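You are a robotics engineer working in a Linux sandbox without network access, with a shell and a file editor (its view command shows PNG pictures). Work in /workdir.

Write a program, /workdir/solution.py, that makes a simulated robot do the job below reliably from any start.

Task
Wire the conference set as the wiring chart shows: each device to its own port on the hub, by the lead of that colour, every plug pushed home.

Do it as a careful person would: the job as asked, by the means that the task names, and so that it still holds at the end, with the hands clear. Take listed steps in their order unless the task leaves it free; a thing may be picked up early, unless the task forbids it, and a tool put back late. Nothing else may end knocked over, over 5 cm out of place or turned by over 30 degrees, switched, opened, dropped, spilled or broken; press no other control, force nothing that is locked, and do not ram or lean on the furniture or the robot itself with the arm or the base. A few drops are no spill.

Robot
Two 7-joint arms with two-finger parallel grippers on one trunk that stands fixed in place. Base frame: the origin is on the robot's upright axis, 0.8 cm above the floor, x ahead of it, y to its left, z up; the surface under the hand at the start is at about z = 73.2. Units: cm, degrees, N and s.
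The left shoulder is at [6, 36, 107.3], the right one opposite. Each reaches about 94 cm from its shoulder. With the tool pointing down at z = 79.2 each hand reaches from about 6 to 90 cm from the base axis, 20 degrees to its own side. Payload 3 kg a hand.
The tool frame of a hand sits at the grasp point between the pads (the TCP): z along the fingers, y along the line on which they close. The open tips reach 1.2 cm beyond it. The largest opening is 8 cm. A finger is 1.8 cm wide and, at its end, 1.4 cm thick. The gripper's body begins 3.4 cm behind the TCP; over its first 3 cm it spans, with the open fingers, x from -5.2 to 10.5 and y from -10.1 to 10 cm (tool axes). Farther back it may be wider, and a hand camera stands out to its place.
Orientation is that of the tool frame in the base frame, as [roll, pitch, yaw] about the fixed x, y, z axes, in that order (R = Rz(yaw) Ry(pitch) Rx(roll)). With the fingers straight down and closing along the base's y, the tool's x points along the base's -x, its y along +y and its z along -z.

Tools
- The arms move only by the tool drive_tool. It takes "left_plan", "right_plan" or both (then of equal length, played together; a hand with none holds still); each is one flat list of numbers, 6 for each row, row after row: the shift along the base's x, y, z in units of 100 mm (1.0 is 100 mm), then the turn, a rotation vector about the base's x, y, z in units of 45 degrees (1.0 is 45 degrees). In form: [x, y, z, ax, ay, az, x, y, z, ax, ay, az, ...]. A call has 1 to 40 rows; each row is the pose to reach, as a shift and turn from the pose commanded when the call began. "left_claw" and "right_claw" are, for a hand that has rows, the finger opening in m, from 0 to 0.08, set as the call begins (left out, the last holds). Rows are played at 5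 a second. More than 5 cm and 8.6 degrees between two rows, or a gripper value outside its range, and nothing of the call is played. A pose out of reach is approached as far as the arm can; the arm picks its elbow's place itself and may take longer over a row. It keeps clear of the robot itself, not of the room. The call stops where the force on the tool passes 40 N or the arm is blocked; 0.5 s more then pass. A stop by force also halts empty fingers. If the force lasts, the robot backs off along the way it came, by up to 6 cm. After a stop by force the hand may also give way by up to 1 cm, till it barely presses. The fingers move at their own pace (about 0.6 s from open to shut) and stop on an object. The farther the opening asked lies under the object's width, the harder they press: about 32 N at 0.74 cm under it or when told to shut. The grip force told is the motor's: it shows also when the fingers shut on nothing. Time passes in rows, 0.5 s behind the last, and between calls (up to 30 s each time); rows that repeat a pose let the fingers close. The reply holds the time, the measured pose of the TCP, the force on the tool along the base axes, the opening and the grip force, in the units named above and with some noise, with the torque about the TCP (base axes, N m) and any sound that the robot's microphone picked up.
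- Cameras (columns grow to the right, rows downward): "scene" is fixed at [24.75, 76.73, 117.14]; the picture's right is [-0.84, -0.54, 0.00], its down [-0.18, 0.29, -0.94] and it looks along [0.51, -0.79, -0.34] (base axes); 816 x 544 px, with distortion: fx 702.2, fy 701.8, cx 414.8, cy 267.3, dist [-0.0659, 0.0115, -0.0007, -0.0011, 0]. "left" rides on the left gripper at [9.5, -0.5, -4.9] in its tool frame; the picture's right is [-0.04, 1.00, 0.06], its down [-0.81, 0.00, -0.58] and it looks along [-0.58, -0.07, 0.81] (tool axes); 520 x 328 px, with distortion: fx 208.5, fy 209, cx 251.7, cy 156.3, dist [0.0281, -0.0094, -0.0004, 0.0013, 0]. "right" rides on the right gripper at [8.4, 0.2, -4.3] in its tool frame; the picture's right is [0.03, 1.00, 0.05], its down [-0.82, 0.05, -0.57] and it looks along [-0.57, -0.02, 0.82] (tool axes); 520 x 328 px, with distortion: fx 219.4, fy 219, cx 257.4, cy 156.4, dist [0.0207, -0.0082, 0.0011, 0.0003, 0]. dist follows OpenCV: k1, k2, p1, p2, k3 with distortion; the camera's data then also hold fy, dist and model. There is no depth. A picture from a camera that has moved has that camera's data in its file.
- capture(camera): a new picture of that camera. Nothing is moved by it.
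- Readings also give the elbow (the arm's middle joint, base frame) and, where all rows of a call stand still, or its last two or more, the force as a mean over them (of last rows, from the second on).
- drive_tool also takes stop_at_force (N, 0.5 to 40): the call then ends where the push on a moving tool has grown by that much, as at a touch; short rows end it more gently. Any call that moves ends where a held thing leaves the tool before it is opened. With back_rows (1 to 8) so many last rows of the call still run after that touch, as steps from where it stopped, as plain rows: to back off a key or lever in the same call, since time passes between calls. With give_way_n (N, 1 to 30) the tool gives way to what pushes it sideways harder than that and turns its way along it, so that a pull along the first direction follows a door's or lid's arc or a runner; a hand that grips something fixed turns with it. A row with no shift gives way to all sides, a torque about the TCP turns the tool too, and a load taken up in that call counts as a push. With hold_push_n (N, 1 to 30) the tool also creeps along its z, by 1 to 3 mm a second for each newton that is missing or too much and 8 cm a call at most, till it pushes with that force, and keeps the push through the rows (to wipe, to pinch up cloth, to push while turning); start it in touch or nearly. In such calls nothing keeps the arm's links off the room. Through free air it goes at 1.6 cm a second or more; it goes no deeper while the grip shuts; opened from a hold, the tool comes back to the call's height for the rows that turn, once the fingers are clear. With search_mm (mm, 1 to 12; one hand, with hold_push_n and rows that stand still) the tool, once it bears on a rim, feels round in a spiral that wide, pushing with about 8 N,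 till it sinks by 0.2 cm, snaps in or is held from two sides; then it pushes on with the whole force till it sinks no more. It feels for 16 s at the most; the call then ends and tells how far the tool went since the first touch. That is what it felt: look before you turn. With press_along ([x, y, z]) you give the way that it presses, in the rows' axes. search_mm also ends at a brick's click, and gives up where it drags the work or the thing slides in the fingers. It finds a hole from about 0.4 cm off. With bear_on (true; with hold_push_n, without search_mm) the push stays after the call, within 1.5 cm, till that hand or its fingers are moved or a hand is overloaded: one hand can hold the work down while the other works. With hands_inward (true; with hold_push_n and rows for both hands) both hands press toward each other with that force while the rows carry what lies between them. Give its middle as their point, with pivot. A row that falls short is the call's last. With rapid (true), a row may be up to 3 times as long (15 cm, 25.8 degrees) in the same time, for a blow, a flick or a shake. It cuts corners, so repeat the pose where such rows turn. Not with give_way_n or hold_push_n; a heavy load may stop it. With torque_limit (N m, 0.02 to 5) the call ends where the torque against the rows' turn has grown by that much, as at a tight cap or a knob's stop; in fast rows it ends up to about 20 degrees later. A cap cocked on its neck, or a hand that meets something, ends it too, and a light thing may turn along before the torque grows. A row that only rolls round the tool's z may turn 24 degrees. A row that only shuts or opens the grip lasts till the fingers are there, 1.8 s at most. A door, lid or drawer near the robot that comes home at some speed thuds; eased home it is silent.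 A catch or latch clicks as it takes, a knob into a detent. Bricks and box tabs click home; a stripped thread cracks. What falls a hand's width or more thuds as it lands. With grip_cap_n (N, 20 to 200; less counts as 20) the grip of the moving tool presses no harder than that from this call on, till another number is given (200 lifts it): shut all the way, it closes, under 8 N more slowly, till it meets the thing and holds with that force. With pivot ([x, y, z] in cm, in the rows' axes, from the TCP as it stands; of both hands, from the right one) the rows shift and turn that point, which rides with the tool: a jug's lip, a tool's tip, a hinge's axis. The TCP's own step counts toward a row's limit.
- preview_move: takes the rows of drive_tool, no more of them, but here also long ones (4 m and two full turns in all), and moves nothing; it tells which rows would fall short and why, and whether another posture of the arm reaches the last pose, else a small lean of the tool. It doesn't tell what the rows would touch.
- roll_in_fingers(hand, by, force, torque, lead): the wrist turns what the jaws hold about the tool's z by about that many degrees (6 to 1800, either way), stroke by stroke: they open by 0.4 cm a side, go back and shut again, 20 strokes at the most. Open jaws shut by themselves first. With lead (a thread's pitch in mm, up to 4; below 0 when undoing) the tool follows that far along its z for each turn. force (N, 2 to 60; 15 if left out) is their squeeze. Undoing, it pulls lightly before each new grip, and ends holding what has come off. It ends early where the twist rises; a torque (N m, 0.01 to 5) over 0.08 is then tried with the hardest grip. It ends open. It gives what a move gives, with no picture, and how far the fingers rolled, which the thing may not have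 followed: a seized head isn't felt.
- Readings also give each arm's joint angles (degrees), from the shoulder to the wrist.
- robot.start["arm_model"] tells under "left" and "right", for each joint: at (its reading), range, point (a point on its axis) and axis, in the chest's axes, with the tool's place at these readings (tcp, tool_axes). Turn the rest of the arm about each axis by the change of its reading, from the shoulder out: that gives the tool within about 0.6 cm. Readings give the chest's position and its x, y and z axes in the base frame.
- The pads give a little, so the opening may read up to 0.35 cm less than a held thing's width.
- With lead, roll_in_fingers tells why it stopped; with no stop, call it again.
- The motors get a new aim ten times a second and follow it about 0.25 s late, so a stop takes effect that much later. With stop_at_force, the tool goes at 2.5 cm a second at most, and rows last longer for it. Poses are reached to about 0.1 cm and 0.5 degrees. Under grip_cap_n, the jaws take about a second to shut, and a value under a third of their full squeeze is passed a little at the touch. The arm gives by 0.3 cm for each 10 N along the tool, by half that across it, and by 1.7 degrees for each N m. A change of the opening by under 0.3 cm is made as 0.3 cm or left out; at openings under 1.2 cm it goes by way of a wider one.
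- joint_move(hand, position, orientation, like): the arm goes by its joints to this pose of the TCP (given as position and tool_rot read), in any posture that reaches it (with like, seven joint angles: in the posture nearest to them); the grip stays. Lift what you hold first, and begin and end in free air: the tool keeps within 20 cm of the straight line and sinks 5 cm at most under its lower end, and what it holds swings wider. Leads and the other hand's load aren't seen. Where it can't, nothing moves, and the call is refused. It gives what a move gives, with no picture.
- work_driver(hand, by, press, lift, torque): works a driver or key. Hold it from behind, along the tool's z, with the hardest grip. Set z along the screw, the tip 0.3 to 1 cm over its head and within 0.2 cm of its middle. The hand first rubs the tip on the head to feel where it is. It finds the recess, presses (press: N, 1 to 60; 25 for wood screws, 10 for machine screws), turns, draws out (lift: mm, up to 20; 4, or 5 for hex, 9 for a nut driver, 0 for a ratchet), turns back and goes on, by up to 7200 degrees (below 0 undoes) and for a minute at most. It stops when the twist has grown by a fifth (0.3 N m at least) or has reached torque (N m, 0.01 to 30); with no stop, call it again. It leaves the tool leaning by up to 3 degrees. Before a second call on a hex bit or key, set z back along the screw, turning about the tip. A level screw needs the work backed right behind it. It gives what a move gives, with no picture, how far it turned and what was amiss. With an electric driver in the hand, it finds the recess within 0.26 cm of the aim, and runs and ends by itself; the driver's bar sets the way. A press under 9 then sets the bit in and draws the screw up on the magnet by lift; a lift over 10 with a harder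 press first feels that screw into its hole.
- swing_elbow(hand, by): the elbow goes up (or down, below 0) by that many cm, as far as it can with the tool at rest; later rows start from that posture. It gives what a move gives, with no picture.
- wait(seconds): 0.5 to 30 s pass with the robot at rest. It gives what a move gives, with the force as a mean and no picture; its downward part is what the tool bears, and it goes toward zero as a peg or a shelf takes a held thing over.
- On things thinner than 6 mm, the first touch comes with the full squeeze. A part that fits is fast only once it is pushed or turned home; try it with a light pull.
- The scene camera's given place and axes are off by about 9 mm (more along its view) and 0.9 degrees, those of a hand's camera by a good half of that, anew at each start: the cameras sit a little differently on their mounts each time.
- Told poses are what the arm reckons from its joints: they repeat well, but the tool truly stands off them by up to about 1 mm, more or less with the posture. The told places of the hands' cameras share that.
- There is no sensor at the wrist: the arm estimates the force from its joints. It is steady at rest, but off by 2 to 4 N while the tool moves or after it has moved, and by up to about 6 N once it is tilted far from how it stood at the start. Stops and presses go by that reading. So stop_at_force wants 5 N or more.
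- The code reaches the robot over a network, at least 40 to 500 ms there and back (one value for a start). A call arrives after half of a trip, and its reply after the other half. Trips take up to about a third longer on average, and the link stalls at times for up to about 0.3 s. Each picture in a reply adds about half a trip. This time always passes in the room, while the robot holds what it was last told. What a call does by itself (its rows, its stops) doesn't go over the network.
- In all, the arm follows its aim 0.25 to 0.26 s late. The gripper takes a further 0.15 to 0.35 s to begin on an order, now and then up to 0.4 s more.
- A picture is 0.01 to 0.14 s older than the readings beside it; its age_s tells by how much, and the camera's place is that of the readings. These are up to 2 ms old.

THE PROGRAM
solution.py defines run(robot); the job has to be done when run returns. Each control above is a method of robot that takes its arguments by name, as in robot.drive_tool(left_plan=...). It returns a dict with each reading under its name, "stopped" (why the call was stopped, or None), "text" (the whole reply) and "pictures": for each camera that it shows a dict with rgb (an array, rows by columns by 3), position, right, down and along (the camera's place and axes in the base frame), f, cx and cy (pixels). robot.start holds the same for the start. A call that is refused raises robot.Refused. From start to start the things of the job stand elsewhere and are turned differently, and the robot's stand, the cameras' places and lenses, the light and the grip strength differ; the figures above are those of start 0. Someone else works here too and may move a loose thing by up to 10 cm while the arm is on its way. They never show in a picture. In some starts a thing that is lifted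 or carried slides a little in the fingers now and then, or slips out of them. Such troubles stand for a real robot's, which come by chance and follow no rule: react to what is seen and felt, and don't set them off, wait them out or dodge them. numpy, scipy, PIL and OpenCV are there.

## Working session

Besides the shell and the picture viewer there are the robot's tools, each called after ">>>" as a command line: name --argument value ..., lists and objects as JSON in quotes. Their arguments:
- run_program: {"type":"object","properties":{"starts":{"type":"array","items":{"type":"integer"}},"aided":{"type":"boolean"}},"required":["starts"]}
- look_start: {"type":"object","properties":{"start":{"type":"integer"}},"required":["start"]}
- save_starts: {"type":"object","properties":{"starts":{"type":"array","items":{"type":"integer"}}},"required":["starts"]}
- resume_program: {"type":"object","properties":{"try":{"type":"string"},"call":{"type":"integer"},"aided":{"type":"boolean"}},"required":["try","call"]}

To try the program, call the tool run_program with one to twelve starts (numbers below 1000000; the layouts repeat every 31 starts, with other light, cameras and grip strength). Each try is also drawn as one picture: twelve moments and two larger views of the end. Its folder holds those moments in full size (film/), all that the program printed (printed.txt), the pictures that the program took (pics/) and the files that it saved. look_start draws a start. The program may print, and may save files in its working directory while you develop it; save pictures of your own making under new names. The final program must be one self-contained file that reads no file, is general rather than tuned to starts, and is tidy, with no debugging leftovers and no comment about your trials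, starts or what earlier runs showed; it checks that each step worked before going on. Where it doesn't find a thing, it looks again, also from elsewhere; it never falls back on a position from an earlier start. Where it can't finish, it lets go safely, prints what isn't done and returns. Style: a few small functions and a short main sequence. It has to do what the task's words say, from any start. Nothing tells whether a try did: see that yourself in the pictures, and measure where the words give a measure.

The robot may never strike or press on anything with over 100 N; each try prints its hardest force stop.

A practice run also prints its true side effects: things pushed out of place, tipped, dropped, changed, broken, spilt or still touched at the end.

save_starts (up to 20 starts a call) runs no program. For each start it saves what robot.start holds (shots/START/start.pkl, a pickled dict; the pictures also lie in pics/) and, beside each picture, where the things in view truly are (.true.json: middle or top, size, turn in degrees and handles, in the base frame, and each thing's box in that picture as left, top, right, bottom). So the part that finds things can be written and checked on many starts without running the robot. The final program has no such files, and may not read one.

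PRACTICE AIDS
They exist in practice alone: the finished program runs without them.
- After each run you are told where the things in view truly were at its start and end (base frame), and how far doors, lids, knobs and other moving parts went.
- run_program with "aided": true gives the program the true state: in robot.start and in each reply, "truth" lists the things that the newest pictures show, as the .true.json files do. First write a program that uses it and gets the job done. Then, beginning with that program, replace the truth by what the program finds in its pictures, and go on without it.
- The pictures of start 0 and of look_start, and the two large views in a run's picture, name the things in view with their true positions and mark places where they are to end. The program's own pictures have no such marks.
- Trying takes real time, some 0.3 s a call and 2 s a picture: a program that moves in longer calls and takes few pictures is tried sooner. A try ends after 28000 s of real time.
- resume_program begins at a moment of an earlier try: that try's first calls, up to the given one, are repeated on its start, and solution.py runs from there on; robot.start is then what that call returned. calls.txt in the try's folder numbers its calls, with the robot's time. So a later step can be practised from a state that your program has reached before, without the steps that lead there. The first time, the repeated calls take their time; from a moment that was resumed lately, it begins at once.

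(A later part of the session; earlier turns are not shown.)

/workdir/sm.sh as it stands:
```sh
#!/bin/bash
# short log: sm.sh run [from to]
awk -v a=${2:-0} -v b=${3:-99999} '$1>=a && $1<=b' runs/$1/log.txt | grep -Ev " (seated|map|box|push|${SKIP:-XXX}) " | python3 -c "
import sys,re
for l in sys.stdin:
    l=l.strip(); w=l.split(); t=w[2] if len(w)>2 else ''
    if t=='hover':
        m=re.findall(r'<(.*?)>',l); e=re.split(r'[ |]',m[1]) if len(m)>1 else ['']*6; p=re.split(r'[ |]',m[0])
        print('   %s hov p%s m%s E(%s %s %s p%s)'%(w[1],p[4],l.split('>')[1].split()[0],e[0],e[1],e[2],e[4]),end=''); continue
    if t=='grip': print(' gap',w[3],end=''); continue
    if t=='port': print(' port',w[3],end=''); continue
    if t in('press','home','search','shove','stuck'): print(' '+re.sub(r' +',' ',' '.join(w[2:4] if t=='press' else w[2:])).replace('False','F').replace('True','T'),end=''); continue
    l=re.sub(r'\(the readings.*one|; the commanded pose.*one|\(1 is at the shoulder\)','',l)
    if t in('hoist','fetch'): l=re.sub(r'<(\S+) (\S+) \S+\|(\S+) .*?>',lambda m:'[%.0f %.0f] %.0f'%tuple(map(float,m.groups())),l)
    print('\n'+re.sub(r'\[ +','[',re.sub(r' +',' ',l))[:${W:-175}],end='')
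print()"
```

```bash
cd /workdir && wc -l src/*.py && cat build.sh && SKIP="loose" ./sm.sh 021_start39 | head -120
```

```text
  121 src/a_geometry.py
  118 src/b_camera.py
  102 src/c_ports.py
  188 src/d_leads.py
  174 src/e_hands.py
  107 src/f_setup.py
  233 src/g_plugs.py
   58 src/h_insert.py
  137 src/i_main.py
   67 src/z_dev.py
 1305 total
#!/bin/bash
cd /workdir; cat src/[a-m]_*.py > sol.py
if [ "$1" = final ]; then grep -v '^ *note(' sol.py > solution.py; else cat sol.py src/z_dev.py $1 > solution.py; fi
python3 -m py_compile solution.py

1379 #4 loose
1402 #9 loose
1402 #9 haul red <1.58 -12.25 1.30|6.0 8.0 0.0> right gap 0.27
1455 #13 fetch red [15 -25] -56 to [13 -30] -56 right 1.30 [7. 1.] gap 0.27   #18 hov p-2.3 m0.68 E(0.18 -0.02 -0.51 p22.7) gap 1.70 port camera press 0.85 search [-0.18 -0.16 0.27] F
1556 #19 EVENT [] stopped in row 1 (right hand): the force on the tool passed its limit at 92 N <23.53 -33.56 4.70|-0.8 23.6 -0.3> shove home [ 0.31 -0.03 0.38] 4.95 F stuck F
1565 #19 SETBACK the red plug missed its socket in the camera box   #24 hov p-4.4 m0.65 E(0.17 0.03 -0.57 p22.6) gap 1.70 port camera press 0.65 search [0.34 0.07 1.06] F home [0.39 0.08 1.07] 38.01 F stuck F
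1657 #25 SETBACK the red plug missed its socket in the camera box   #30 hov p-13.4 m0.66 E(0.30 0.03 -0.48 p20.6) gap 1.70 port camera press 0.56 home [0.42 0.07 0.39] 31.56 F stuck F
1746 #31 SETBACK the red plug missed its socket in the camera box   #36 hov p-5.8 m0.49 E(0.71 -0.18 -0.68 p37.7) gap 1.70 port camera press -0.11 home [0.31 0.12 0.24] 32.40 F stuck F
1834 #37 SETBACK the red plug missed its socket in the camera box
```

```bash
cd /workdir && cat src/a_geometry.py src/e_hands.py
```

```text
"""Wire the conference set: each device to its port on the hub, by the lead of that colour.

Units are cm, degrees and N. A pose is a 4 x 4 matrix in the base frame, with x ahead and z up:
  hand  at the TCP, x pointing away from its camera, the fingers along -z
  plug  in the middle of its body, x toward its metal tip
  box   at the foot of its front face, x into the box
  desk  on the table's front edge, x toward the boxes
"""
import itertools
from collections import namedtuple
from contextlib import suppress

import cv2
import numpy as np
from numpy.linalg import inv, norm
from scipy.optimize import least_squares
from scipy.spatial.transform import Rotation

# ---------------------------------------------------------------- the set

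Lead = namedtuple("Lead", "label device width height tip hole")
LEADS = {  # the wiring chart, and the size of each lead's plugs and sockets
    "black": Lead("POWER", "power", 1.2, 1.2, 1.0, (0.64, 0.64)),
    "yellow": Lead("NETWORK", "network", 1.5, 1.3, 1.3, (1.3, 0.9)),
    "blue": Lead("SPEAKER", "speaker", 1.7, 1.1, 0.9, (1.3, 0.55)),
    "red": Lead("CAMERA", "camera", 1.7, 1.1, 0.9, (1.3, 0.55)),
}
Box = namedtuple("Box", "width height shade ports")
BOXES = {  # shade: brightness of the case against a socket's plate; ports: offset to the left
    "hub": Box(23, 6.6, 0.3, {"black": 8.1, "yellow": 2.7, "blue": -2.7, "red": -8.1}),
    "network": Box(10, 6.2, 0.7, {"yellow": 0}),
    "power": Box(9, 6.2, 1.15, {"black": 0}),
    "speaker": Box(12, 6.0, 0.45, {"blue": 0}),
    "camera": Box(9, 6.0, 0.3, {"red": 0}),
}
BOX_DEPTH = 11.0
RAIL = 36.5  # from the table's front edge, at the most
PORT_HEIGHT = 3.4
PLATE = (2.55, 1.95)
BODY = 3.0  # length of a plug's body
SPAN = 35.0  # between the plugs of a lead that is being dragged

SIDES = {"left": 1, "right": -1}
UP = np.array([0.0, 0.0, 1.0])


class Setback(Exception):
    """A step did not work as planned."""


def own_side(colour):
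    """1 if this lead belongs on the left of the hub, -1 if on the right."""
    return np.sign(BOXES["hub"].ports[colour])


# ---------------------------------------------------------------- geometry

def pose(point, yaw=0.0, pitch=0.0, roll=0.0):
    """A positive pitch raises the x axis."""
    matrix = np.eye(4)
    matrix[:3, :3] = Rotation.from_euler("ZYX", [yaw, -pitch, roll], degrees=True).as_matrix()
    matrix[:3, 3] = point
    return matrix


def shift(x=0.0, y=0.0, z=0.0):
    matrix = np.eye(4)
    matrix[:3, 3] = x, y, z
    return matrix


def raised(frame, by):
    return shift(z=by) @ frame


def pitched(frame, by):
    return frame @ pose((0, 0, 0), 0, by)


def origin(frame):
    return frame[:3, 3]


def place(frame, points):
    return np.asarray(points) @ frame[:3, :3].T + frame[:3, 3]


def within(points, frame, xs, ys, zs=(-np.inf, np.inf)):
    local, (low, high) = place(inv(frame), points), np.transpose([xs, ys, zs])
    return ((local > low) & (local < high)).all(-1)


def bearing(vector):
    return np.degrees(np.arctan2(vector[1], vector[0]))


def heading(frame):
    return bearing(frame[:3, 0])


def angles(frame):
    return Rotation.from_matrix(frame[:3, :3]).as_euler("ZYX", degrees=True) * (1, -1, 1)


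def lattice(xs, ys, zs):
    """All points with these coordinates; axes of a single value are dropped."""
    return np.stack(np.meshgrid(xs, ys, zs, indexing="ij"), -1).astype(float).squeeze()


def corners(xs, ys, zs):
    return lattice(xs, ys, zs).reshape(-1, 3)


def steps(low, high, step):
    return np.arange(low, high + step / 2, step)


def disc(radius):
    return cv2.getStructuringElement(cv2.MORPH_ELLIPSE, (2 * round(radius) + 1,) * 2)



# ---------------------------------------------------------------- hands

LEAN = 14.0  # of the fingers toward a plug's tip: it lengthens the reach and keeps the hand off the boxes
STIFFNESS = 65.0  # of an arm across the fingers, N/cm


class Rig:
    """The robot, its newest readings and what is known of the table."""

    def __init__(self, robot):
        self.robot, self.reply = robot, robot.start
        self.hands = [Hand(self, name) for name in SIDES]
        self.desk, self.boxes, self.survey = shift(52, 10, 74), {}, None
        self.plugged, self.doubted, self.patience = {}, set(), 12

    def hand_for(self, *frames):
        """The hand that reaches all these poses more easily, if any does."""
        hand = max(self.hands, key=lambda hand: min(map(hand.spare_reach, frames)))
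        return hand if min(map(hand.spare_reach, frames)) > 0 else None

    def on_desk(self, frame):
        return place(inv(self.desk), origin(frame))

    def seat(self, colour, name):
        """The pose of a plug that is home in this box."""
        return self.boxes[name] @ shift(-BODY / 2, BOXES[name].ports[colour], PORT_HEIGHT)

    def solids(self):
        """Boxes and seated plugs, each as a frame with its extent in x, y and z."""
        found = [(self.seat(*port), (-2.6, 1.6), (-1, 1), (-0.7, 0.7)) for port in self.plugged]
        for name, frame in self.boxes.items():
            half = BOXES[name].width / 2 + 0.2
            found.append((frame, (-0.2, BOX_DEPTH), (-half, half), (0, BOXES[name].height + 0.2)))
            if name == "camera":
                found.append((frame, (3.3, 9), (-4, 4), (0, 15)))
        return found

    def has_room(self, frame, gap):
        """Whether a hand can come down to this pose without touching a box or a seated plug."""
        fingers = [corners((-1.2, 0, 1.2), np.array([0.5, 1, -0.5, -1]) * (gap / 2 + thick), z)
                   for thick, z in ((1.8, (-0.5, 0.5)), (2.7, (1.5, 2.5)))]
        body = corners((-2.3, 0, 2.3), np.linspace(-10.6, 10.6, 15), (3.4, 6))
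        front = corners(5.4, (-3, 0, 3), (5, 8))
        camera = corners((-12.5, -10.5, -8.5), (-2.5, 0, 2.5), (3.3, 4.6, 6))
        points = place(frame, np.concatenate([*fingers, body, front, camera]))
        return not any(within(points, *solid).any() for solid in self.solids())


class Hand:
    def __init__(self, rig, name):
        self.rig, self.name, self.side = rig, name, SIDES[name]
        self.resting, self.snapped, self.taken_at = False, False, None
        self.shoulder = np.array([6, 36 * self.side, 107.3])
        self.mount = self.told_mount = inv(self.pose) @ told_pose(rig.reply["pictures"][name])

    def reading(self, key):
        return np.array(self.rig.reply[f"{self.name}_{key}"])

    @property
    def pose(self):
        roll, pitch, yaw = self.reading("tool_rot")
        return pose(self.reading("position"), yaw, -pitch, roll) @ np.diag([-1, 1, -1, 1])

    @property
    def gap(self):
        return float(self.reading("finger_gap"))

    def coordinates(self, frame):
        """x, y, z, yaw, pitch and roll, with the yaw wound to the range of the wrist."""
        (yaw, pitch, roll), middle = angles(frame), self.easy_yaw(frame)
        return np.r_[origin(frame), middle + (yaw - middle + 180) % 360 - 180, pitch, roll]

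    def easy_yaw(self, frame):
        return bearing(origin(frame) - self.shoulder) - 48 * self.side

    def spare_reach(self, frame):
        """How far the arm is from its limits at this pose; below zero it is out of reach."""
        arm = origin(frame) + 20.7 * frame[:3, 2] - self.shoulder
        along = arm @ frame[:3, 2]
        twist = abs(self.coordinates(frame)[3] - self.easy_yaw(frame))
        return min(71.3 - np.hypot(along, np.sqrt(arm @ arm - along ** 2) - 8.8), (165 - twist) / 8)

    def look(self):
        picture = self.rig.robot.capture(camera=self.name)["pictures"][self.name]
        return View(picture, told_pose(picture) @ inv(self.told_mount), self.mount, self.gap)

    def drive(self, rows, gap=None, guard=None, **orders):
        """Play rows of shifts and turns; tells whether a force or an obstacle stopped them."""
        orders[f"{self.name}_plan"] = (np.array(rows) / (10, 10, 10, 45, 45, 45)).ravel().tolist()
        if gap is not None:
            orders[f"{self.name}_claw"] = gap / 100
        if guard is not None:
            orders["stop_at_force"] = float(guard)
        try:
            self.rig.reply = self.rig.robot.drive_tool(**orders)
        except self.rig.robot.Refused as refusal:
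            raise Setback(f"a move was refused: {refusal}") from None
        self.snapped |= any(line.startswith("heard") and "snap" in line for line in self.rig.reply["text"].split("\n"))
        return self.rig.reply["stopped"] is not None

    def set_gap(self, gap):
        self.drive(np.zeros((2, 6)), gap)

    def nudge(self, vector, pace, guard=None):
        """Shift the aim, whatever the hand is pressing on; `pace` is the length of a row."""
        shares = np.linspace(0, 1, int(norm(vector) / pace) + 2)[1:]
        return self.drive(np.outer(shares, np.r_[vector, 0, 0, 0]), guard=guard)

    def load(self, way):
        return -self.reading("wrist_force") @ way

    def press(self, way, limit, travel):
        """Push on in short steps, yielding to side loads, until a snap, this load or this travel."""
        start = origin(self.pose)
        for _ in range(40):
            load = self.load(way)
            if self.snapped or load > limit or (origin(self.pose) - start) @ way > travel:
                return
            aside = (self.reading("wrist_force") + load * way) * (0.6 if load > 7 else 0)
            if self.nudge((np.clip(limit - load, 8, 24) * way + aside) / STIFFNESS, 0.09):
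                return

    def unload(self, way):
        for _ in range(2):
            self.nudge(-max(0, self.load(way)) / STIFFNESS * way, 0.2)

    def path(self, frames, pace):
        """Short steps on straight lines from the first of these poses through the others."""
        for a, b in itertools.pairwise(map(self.coordinates, frames)):
            count = int(max(norm((b - a)[:3]) / pace, norm((b - a)[3:]) / 7.5)) + 1
            yield from (pose(point[:3], *point[3:]) for point in np.linspace(a, b, count + 1)[1:])

    def move(self, *frames, pace=4.0, gap=None, guard=None):
        self.resting, path = False, list(self.path([self.pose, *frames], pace))
        for first in range(0, len(path), 22):
            start = self.pose
            rows = [np.r_[origin(frame) - origin(start),
                          Rotation.from_matrix(frame[:3, :3] @ start[:3, :3].T).as_rotvec(degrees=True)]
                    for frame in self.path([start, *path[first:first + 22]], 4.5)]
            if self.drive(rows + rows[-1:], gap, guard):
                raise Setback(f"the {self.name} hand met something or lost what it held")
        if norm(origin(self.pose) - origin(frames[-1])) > 1.5:
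            raise Setback(f"the {self.name} hand fell short")

    def aloft(self, frame):
        return raised(frame, max(0, 18 - self.rig.on_desk(frame)[2]))

    def is_wound(self):
        return abs(self.reading("joint angles")[2]) > 75

    def unwind(self):
        """Bring a shoulder that has turned far round back to its easy posture; needs free air."""
        if self.is_wound():
            note("unwind", self.name, self.reading("joint angles").round())
            with suppress(self.rig.robot.Refused):
                self.rig.reply = self.rig.robot.joint_move(
                    hand=self.name, position=self.reading("position").tolist(),
                    orientation=self.reading("tool_rot").tolist(), like=[0, 10, 0, 115, 0, 55, 0])
            note("unwound", self.reading("joint angles").round(), self.rig.reply["stopped"])

    def travel(self, frame, gap=None):
        """Send the other hand aside and go to this pose over the top of everything."""
        for hand in self.rig.hands:
            if hand is not self or self.is_wound():
                hand.rest()
        self.move(self.aloft(self.pose), self.aloft(frame), frame, gap=gap)

    def rest(self):
        if not self.resting:
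            _, y, z = origin(self.rig.desk)
            self.move(self.aloft(self.pose), shift(61, self.side * max(49, 50 + self.side * y), z + 26))
            self.unwind()
            self.resting = True
```

```bash
cd /workdir && cat src/g_plugs.py src/h_insert.py src/i_main.py
```

```text
# ---------------------------------------------------------------- taking and moving leads

CABLE_GRIP, FIRM_GRIP, HIGH_GRIP = 1.3, 1.45, 1.95  # heights of the TCP over the table
LIFT = 5.0
LANE = 10.5  # from the table's edge: here a low hand can turn without meeting a box

Grip = namedtuple("Grip", "height frame gap plug")


def plug_grip(rig, colour, plug, height=FIRM_GRIP, lean=LEAN):
    frame = pose((*place(plug, (-0.2, 0, 0))[:2], origin(rig.desk)[2] + height), heading(plug), lean)
    return Grip(height, frame, LEADS[colour].width + 1.1, plug)


def body_grips(rig, colour, plug):
    """The grip on the plug's body if there is room for it; a high one if a cable lies alongside."""
    chart, half = survey(rig), LEADS[colour].width / 2
    others = chart.others(colour, plug)
    own = chart.masks[colour] & ~within(chart.points, plug, (-2, 2), (-half - 0.5, half + 0.5))
    on_top = within(chart.points, plug, (-1.2, 1.2), (0.2 - half, half - 0.2)) & others
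    beside = within(chart.points, plug, (-1.2, 1.3), (-half - 2, half + 2)) & (others | own)
    grip = plug_grip(rig, colour, plug, FIRM_GRIP if area(beside) < 0.25 else HIGH_GRIP)
    return [grip] if area(on_top) < 0.2 and rig.has_room(grip.frame, grip.gap) else []


def cable_grips(rig, colour, plug):
    """Ways to pinch the plug's cable, the nearest to the plug first."""
    chart = survey(rig)
    cable, others = chart.points[chart.masks[colour]], chart.points[chart.others(colour, plug)]
    for port in rig.plugged:
        cable = cable[(norm(cable - origin(rig.seat(*port)), axis=1) > 10) | (colour not in port)]
    for point in sorted(cable[::7], key=lambda point: norm(point - place(plug, (-3, 0, 0)))):
        piece = cable[norm(cable - point, axis=1) < 1.3]
        _, spread, axes = np.linalg.svd(piece - piece.mean(0), full_matrices=False)
        if len(piece) < 20 or spread[1] > 0.35 * spread[0] or norm(piece.mean(0) - origin(plug)) < 3.8:
            continue
        spot = (*piece.mean(0)[:2], origin(rig.desk)[2] + CABLE_GRIP)
        along = (bearing(axes[0]) + 90) % 180 - 90
        for skew, yaw in itertools.product((0, 15, -15, 30, -30, 45, -45), (along, along + 180)):
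            frame, gap = pose(spot, yaw + skew, 8), 1.5 + 2.4 * np.tan(np.radians(abs(skew)))
            crowded = within(others, frame, (-1.1, 1.4), (-gap / 2 - 1.6, gap / 2 + 1.6)).sum() > 3
            if not crowded and abs(heading(frame)) < 125 and rig.has_room(frame, gap):
                yield Grip(CABLE_GRIP, frame, gap, frame @ inv(pose(spot, yaw, 8)) @ plug)


def close_look(rig, hand, colour, grip):
    """The grip, corrected by a look from just above it; the hand leans less at a plug that lies nose down."""
    plug, match = fit_plug(hand.look(), colour, lying(rig.desk, colour, grip.plug, -8), ON_TABLE, 0.5)
    note("hover", colour, plug, match, hand.name, grip.height)
    if match < 0.4:
        raise Setback(f"the {colour} plug is no longer where it was")
    _, pitch, roll = angles(plug)
    pitch = min(-1.5, pitch + 6)  # its shadow makes a plug seem to dip
    lean = max(6, angles(grip.frame)[1] + pitch + 1.5)
    return plug_grip(rig, colour, lying(rig.desk, colour, plug, pitch, roll), grip.height, lean)


def take(rig, hand, colour, grip):
    """Grip a plug or its cable and lift it; returns the plug's pose in the hand.

    A cable is barely lifted, since a plug that dangles from it turns over.
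    """
    rig.survey, lead, on_cable = None, LEADS[colour], grip.height == CABLE_GRIP
    hand.travel(pose(origin(grip.frame) + 6.5 * UP, heading(grip.frame), 8), gap=grip.gap)
    if not on_cable:
        grip = close_look(rig, hand, colour, grip)
    hand.move(raised(grip.frame, 4))
    hand.move(raised(grip.frame, 0.6), pace=0.5, guard=10)
    hand.nudge(-(1.1 if on_cable else 0.6) * UP, 0.1, guard=6)
    hand.set_gap(0)
    hand.taken_at = raised(grip.frame, origin(hand.pose)[2] - origin(grip.frame)[2])
    note("grip", hand.gap, inv(rig.desk) @ hand.pose, hand.reading("wrist_force"))
    on_edge = lead.height - 0.2 < hand.gap < min(lead.height + 0.15, lead.width - 0.16)
    if not on_edge and not -0.3 < hand.gap - (0.45 if on_cable else lead.width) < (0.12 if on_cable else 0.25):
        raise Setback(f"the {colour} lead was not gripped as planned")
    hand.move(raised(grip.frame, 1.5 if on_cable else LIFT), pace=1.2)
    if on_edge and lead.height < lead.width:
        tip_over(rig, hand)
        raise Setback(f"the {colour} plug lay on its edge")
    _, pitch, roll = angles(grip.plug)
    cornerwise = np.clip(14 * (hand.gap - lead.width), 0, 2)
    return inv(hand.taken_at) @ lying(rig.desk, colour, grip.plug, pitch, cornerwise * roll)


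def in_lane(rig, frame):
    return shift(*rig.desk[:3, 0] * min(0, LANE - rig.on_desk(frame)[0])) @ frame


def tip_over(rig, hand):
    hand.move(in_lane(rig, hand.pose), raised(in_lane(rig, hand.pose), 0.5) @ pose((0, 0, 0), 0, -LEAN, 48), pace=1.5)
    let_go(hand)


def carry(rig, hand, goal):
    """Bring what the hand holds to this pose, by way of the lane if a box is in between."""
    start = in_lane(rig, hand.pose)
    for route in ([goal], [start, goal], [start, in_lane(rig, goal), goal]):
        if all(rig.has_room(frame, 4) for frame in hand.path([hand.pose, *route], 1)):
            break
    hand.move(*route, pace=1.5)


def let_go(hand):
    hand.set_gap(min(8, hand.gap + 1.2))
    hand.taken_at = None
    hand.move(raised(hand.pose, 3), pace=1)
    hand.move(hand.aloft(hand.pose))


def lay_down(rig, hand, frame):
    carry(rig, hand, raised(frame, np.clip(origin(hand.pose)[2] - origin(frame)[2], 1.5, LIFT)))
    hand.nudge(origin(frame) + 0.25 * UP - origin(hand.pose), 0.4, guard=8)
    let_go(hand)


def clutter(room, spot, margin):
    """How far other leads reach into the margin round a plug that lies at this pose on the desk."""
    footprint = np.r_[corners((-1, 1), steps(-3, 3, 1.5), 0), corners((-4, -2.5, 2.5), 0, 0)]
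    return np.maximum(0, 1 - look_up(room, place(spot, footprint)) / margin).sum()


def free_spots(rig, colour, plug):
    """Poses nearby in which the plug would lie clear of the other leads, the best first."""
    chart, local = survey(rig), inv(rig.desk) @ plug
    room, options = distances(chart.others(colour, plug)), []
    ends = [rig.seat(*port) for port in rig.plugged if colour in port]
    ends += [other for other in chart.loose[colour] if other is not plug]
    for point in corners(steps(5.5, 16, 1.5), origin(local)[1] + steps(-15, 15, 1.5), origin(local)[2]):
        way = norm(point - origin(local))
        stretch = sum(norm(point - rig.on_desk(end)) - (SPAN - 3) for end in ends)
        for turn in (0, 25, -25, 50, -50, 80, -80, 120, -120)[int(way < 2.5):] if stretch < 3 else ():
            spot = pose(point, heading(local) + turn)
            brink = max(0, 8.5 + abs(turn) / 15 - point[0])  # a plug that was turned springs back
            cost = 0.1 * (way + abs(stretch)) + 0.5 * brink + 0.015 * (abs(turn) + max(90, abs(heading(spot))))
            options.append((cost + clutter(room, spot, 2.2), spot))
    return [rig.desk @ spot for _, spot in sorted(options, key=lambda option: option[0])]


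def fetch(rig, colour, plug, takers):
    """Move a plug, by its body or else its cable, to where one of these hands can grip it firmly."""
    spots, grips = free_spots(rig, colour, plug), itertools.chain(body_grips(rig, colour, plug), cable_grips(rig, colour, plug))
    for grip in itertools.islice((grip for grip in grips if rig.hand_for(grip.frame)), 6):
        for spot in spots:
            release, later = spot @ inv(grip.plug) @ grip.frame, plug_grip(rig, colour, spot).frame
            hand = rig.hand_for(grip.frame, release)
            if (hand and any(taker.spare_reach(later) > 6 for taker in takers)
                    and rig.has_room(release, 3) and rig.has_room(shift(1.5) @ later, 4)):
                note("fetch", colour, inv(rig.desk) @ plug, "to", inv(rig.desk) @ spot, hand.name, grip.height, origin(inv(grip.frame) @ grip.plug)[:2].round())
                take(rig, hand, colour, grip)
                lay_down(rig, hand, release)
                return
    raise Setback(f"the {colour} lead cannot be taken where it lies")


def haul_in(rig, colour):
    """Lift a cable that hangs over the table's edge and land its plug on the table."""
    edge, side = GRID[:5][patches(survey(rig).masks[colour], 2.5)[:5]], own_side(colour)
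    for grip in cable_grips(rig, colour, rig.desk @ pose(edge[0] - (3, 0, 0), 180)) if len(edge) else ():
        top, release = (rig.desk @ pose((x, BOXES["hub"].ports[colour] + side * y, z), -75 * side, 8)
                        for x, y, z in ((13.5, 8, 21), (12, 3, 2)))
        if hand := rig.hand_for(grip.frame, top, release):
            note("haul", colour, inv(rig.desk) @ grip.frame, hand.name)
            take(rig, hand, colour, grip)
            hand.move(top, pace=1)
            lay_down(rig, hand, release)
            return
    raise Setback(f"no loose {colour} plug is in sight")


def berths(rig, colour, cost):
    """Poses for a plug with its lead stretched out behind it that beat the present one, the best first."""
    plugs = survey(rig).loose[colour]
    room, options = distances(survey(rig).others(colour, *plugs)), []

    def total(head, tail):
        slack = max(0, SPAN - 6 - norm(origin(head - tail)))
        return cost(origin(head), origin(tail)) + clutter(room, head, 2.2) + 0.5 * (clutter(room, tail, 4) + slack)

    present = min((total(*ends) for ends in itertools.permutations(inv(rig.desk) @ plugs, 2)), default=np.inf)
    for x, y, yaw in corners(steps(5, 13, 2), steps(-52, 52, 2), np.r_[steps(-110, -70, 10), steps(70, 110, 10)]):
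        head = pose((x, y, LEADS[colour].height / 2), yaw)
        tail = head @ pose((-SPAN, 0, 0), 180)
        if 6.9 < origin(tail)[0] < 18 and abs(origin(tail)[1]) < 52:
            options.append((total(head, tail), head))
    return [rig.desk @ head for value, head in sorted(options, key=lambda option: option[0]) if value < present - 1]


def hoist_route(hand, start, release):
    """Up until the lead hangs free, then down on an arc round the place where its far plug lands.

    As far as the wrist allows, the plug is held nose up, so that the cable takes no kink behind it.
    """
    def on_arc(angle):
        return pose(origin(release), heading(release)) @ pose(
            ((SPAN + 2) * (np.cos(angle) - 1), 0, (SPAN + 2) * np.sin(angle)), 0, LEAN)

    def nose_up(frame):
        across = np.sin(np.radians(heading(frame) - bearing(origin(frame) - hand.shoulder)))
        return pitched(frame, 45 * across ** 2 * np.clip((origin(frame) - origin(start))[2] / 28 - 0.2, 0, 1))

    top = raised(on_arc(1.55), 8.5)
    halfway = pose((*(origin(start) + origin(top))[:2] / 2, origin(top)[2] - 5), heading(start), LEAN)
    up, down = [raised(start, LIFT), raised(start, 14), halfway, top], [top, *map(on_arc, np.linspace(1.55, 0.14, 7))]
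    return [map(nose_up, hand.path(frames, 1.7)) for frames in (up, down)]


def hoist(rig, colour, cost):
    """Lift a loose lead by one plug and lay it out where the cost is less; False if there is no such place."""
    plugs = survey(rig).loose[colour]
    if not plugs:
        raise Setback(f"no {colour} plug is in sight")
    holds = [(hand, grip) for plug in plugs for grip in body_grips(rig, colour, plug)
             for hand in rig.hands if hand.spare_reach(grip.frame) > 0]
    if not holds:
        fetch(rig, colour, min(plugs, key=lambda plug: rig.on_desk(plug)[0]), rig.hands)
        return True
    for spot in berths(rig, colour, cost):
        for hand, grip in sorted(holds, key=lambda hold: (hold[1].height, -hold[1].plug[:3, 0] @ spot[:3, 0])):
            release = spot @ inv(grip.plug) @ grip.frame
            if hand.spare_reach(release) < 0.3 or not rig.has_room(release, 3):
                continue
            if all(hand.spare_reach(frame) > 0 for leg in hoist_route(hand, grip.frame, release)[::-1] for frame in leg):
                note("hoist", colour, inv(rig.desk) @ grip.plug, "to", inv(rig.desk) @ spot, hand.name, grip.height)
                take(rig, hand, colour, grip)
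                up, down = hoist_route(hand, grip.frame, release)
                hand.move(*up)
                hand.unwind()
                hand.move(*down)
                lay_down(rig, hand, release)
                return True
    return False


# ---------------------------------------------------------------- plugging in

def sight_port(rig, hand, colour, name, lean):
    """Measure the port once more, looking past the side of the fingers."""
    slack = own_side(colour) * (1 if name == "hub" else -1)
    for back, aside, rise in ((3, 6.8, 3), (4, 9, 4), (3, -6.5, 3.5)):
        carry(rig, hand, rig.seat(colour, name) @ pose((-back, slack * aside, rise), 0, lean))
        frame, match = refine_box([hand.look()], name, rig.boxes[name], [colour])
        note("port", name, frame, match)
        if match > 0.8 and norm(origin(frame) - origin(rig.boxes[name])) < 0.6:
            rig.boxes[name] = frame
            return
    rig.doubted.add(name)
    raise Setback(f"the {name} box is not where it was")


def push_home(hand, home, ahead, tip):
    """Feel for the socket and push until the plug snaps in; `home` is where the TCP will then be."""
    def left_to_go():
        return (home - origin(hand.pose)) @ ahead

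    hand.press(ahead, 18, left_to_go() + 0.5)
    note("press", left_to_go(), hand.reading("wrist_force"), hand.snapped)
    if not hand.snapped and left_to_go() > tip - 0.3:
        hand.drive(np.zeros((5, 6)), hold_push_n=22, search_mm=4, press_along=ahead.tolist())
        note("search", origin(hand.pose) - home, hand.snapped)
    if left_to_go() < tip - 0.3:
        hand.press(ahead, 31, left_to_go() + 0.5)
    if not hand.snapped and -0.3 < left_to_go() < 0.5:
        hand.nudge(0.4 * ahead, 0.5)
        note("shove")
    note("home", origin(hand.pose) - home, hand.load(ahead), hand.snapped)
    hand.unload(ahead)


def plug_in(rig, hand, colour, name, plug):
    spare = hand.spare_reach(rig.seat(colour, name) @ pose((0, 0, 1), 0, LEAN))
    lean = LEAN + np.clip(4 * (2 - spare), 0, 10)
    held, tip = take(rig, hand, colour, plug_grip(rig, colour, plug, FIRM_GRIP + (lean - LEAN) / 100, lean)), LEADS[colour].tip
    sight_port(rig, hand, colour, name, lean + 2)
    seat, hand.snapped = rig.seat(colour, name), False
    hand.move(raised(seat @ shift(-3) @ inv(held), 2), seat @ shift(-tip - 1.2) @ inv(held), pace=1.2)
    hand.move(seat @ shift(-tip - 0.3) @ inv(held), pace=0.3)
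    for _ in range(3):
        push_home(hand, origin(seat @ inv(held)), seat[:3, 0], tip)
        if hand.snapped:
            break
        stuck = hand.nudge(-(tip + 0.7) * seat[:3, 0], 0.15, guard=10) or hand.nudge(-0.7 * UP, 0.1, guard=6)
        note("stuck", stuck)
        if not stuck:
            hand.move(raised(hand.pose, 2.5) @ shift(-1.5), pace=1)
            raise Setback(f"the {colour} plug missed its socket in the {name} box")
        hand.set_gap(hand.gap + 0.6)
        hand.set_gap(0)
    rig.plugged[colour, name] = hand.snapped
    let_go(hand)

# ---------------------------------------------------------------- the job

def recover(rig):
    """Put back what a hand still holds, lift the hands, and forget what may have changed."""
    rig.survey = None
    for hand in rig.hands:
        if hand.taken_at is not None:
            if hand.gap > 0.15 and rig.on_desk(hand.pose)[2] > 3.2:
                with suppress(Setback):
                    lay_down(rig, hand, hand.taken_at)
            with suppress(Setback):
                let_go(hand)


def repeat(rig, step, *details, tries=6):
    """Call a step until it reports that its work is done; tells whether it came to that."""
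    for _ in range(tries):
        try:
            while rig.doubted:
                name = rig.doubted.pop()
                locate_box(rig, name, rig.on_desk(rig.boxes[name])[1], 8)
                back_box(rig, name)
            if step(rig, *details):
                return True
        except Setback as setback:
            print(f"setback: {setback}")
            note("SETBACK", setback)
            rig.patience -= 1
            if not rig.patience:
                raise
            recover(rig)
    return False


def is_loose(rig, colour):
    return not any(colour in port for port in rig.plugged)


def outward(colour, y):
    """How far this place on the desk is from the lead's port on the hub, toward its device."""
    return own_side(colour) * (y - BOXES["hub"].ports[colour])


def clear_side(rig, colour):
    """Take other loose leads off this lead's side of the table, sparing those that are wired soon."""
    chart, side = survey(rig), outward(colour, GRID[..., 1]) > -6
    waiting = [other for other in LEADS if other != colour and is_loose(rig, other)]
    for other in waiting:
        if area(chart.masks[other] & side) > 0.35 * area(chart.masks[other]):
            nuisance = 0.6 * side
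            for weight, third in zip((1, 0.1), [third for third in waiting if third != other]):
                nuisance += weight * np.maximum(0, 1 - distances(chart.masks[third]) / 6)
            if hoist(rig, other, lambda head, tail: look_up(nuisance, np.linspace(head, tail, 35)).sum() + 0.01 * abs(head[1])):
                return False
    return True


def port_hands(rig, colour, name):
    """The hands that reach this port, the better one first."""
    home = rig.seat(colour, name) @ pose((0, 0, 1), 0, LEAN + 2)
    hands = sorted(rig.hands, key=lambda hand: -hand.spare_reach(home))
    return hands if hands[1].spare_reach(home) > 1.5 else hands[:1]


def serving_hand(rig, colour, name, plug):
    """A hand that can take this plug firmly and bring it to the port, if any can."""
    firm = [grip for grip in body_grips(rig, colour, plug) if grip.height == FIRM_GRIP]
    return next((hand for hand in port_hands(rig, colour, name) for grip in firm if hand.spare_reach(grip.frame) > 0), None)


def free_ends(rig, colour):
    """The lead's loose plugs, in their order from the hub toward the device."""
    return sorted(survey(rig).loose[colour], key=lambda plug: outward(colour, rig.on_desk(plug)[1]))


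def lay_out(rig, colour):
    """Stretch a loose lead out in front of its two ports, with both plugs free to be taken."""
    def cost(head, tail):
        return 0.25 * (abs(head[0] - 7) + abs(tail[0] - 9) + abs(outward(colour, (head[1] + tail[1]) / 2) - SPAN / 2))

    ends = free_ends(rig, colour)
    if sum(grip.height == FIRM_GRIP for plug in ends for grip in body_grips(rig, colour, plug)) == 2:
        x, y, _ = rig.on_desk(ends[1])
        if 3.5 < x < 13 and 25 < outward(colour, y) < 48 and norm(origin(ends[1] - ends[0])) > SPAN - 8:
            return True
    return not hoist(rig, colour, cost)


def connect(rig, colour, name):
    """Plug one end of a lead in, or else lay it where a hand that serves the port can take it."""
    if (colour, name) in rig.plugged:
        return True
    if not free_ends(rig, colour):
        haul_in(rig, colour)
        return False
    plug = free_ends(rig, colour)[0 if name == "hub" else -1]
    if hand := serving_hand(rig, colour, name, plug):
        plug_in(rig, hand, colour, name, plug)
        return True
    fetch(rig, colour, plug, port_hands(rig, colour, name))
    return False


def wire(rig, colour):
    if is_loose(rig, colour):
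        repeat(rig, clear_side, colour)
        repeat(rig, lay_out, colour)
    if repeat(rig, connect, colour, "hub"):
        repeat(rig, connect, colour, LEADS[colour].device)


def report(rig):
    for name, box in BOXES.items():
        for colour in box.ports:
            if not rig.plugged.get((colour, name)):
                state = "pushed home in" if (colour, name) in rig.plugged else "plugged into"
                print(f"not done: the {colour} lead is not {state} the {name} box")


def run(robot):
    rig = Rig(robot)
    try:
        locate_everything(rig)
        for name in ("power", "network", "hub", "speaker", "camera"):
            back_box(rig, name)
        for _ in range(2):
            for colour in LEADS:
                wire(rig, colour)
            survey(rig)
    except Setback as setback:
        print(f"given up: {setback}")
        recover(rig)
    for hand in rig.hands:
        with suppress(Setback):
            hand.rest()
    report(rig)
```

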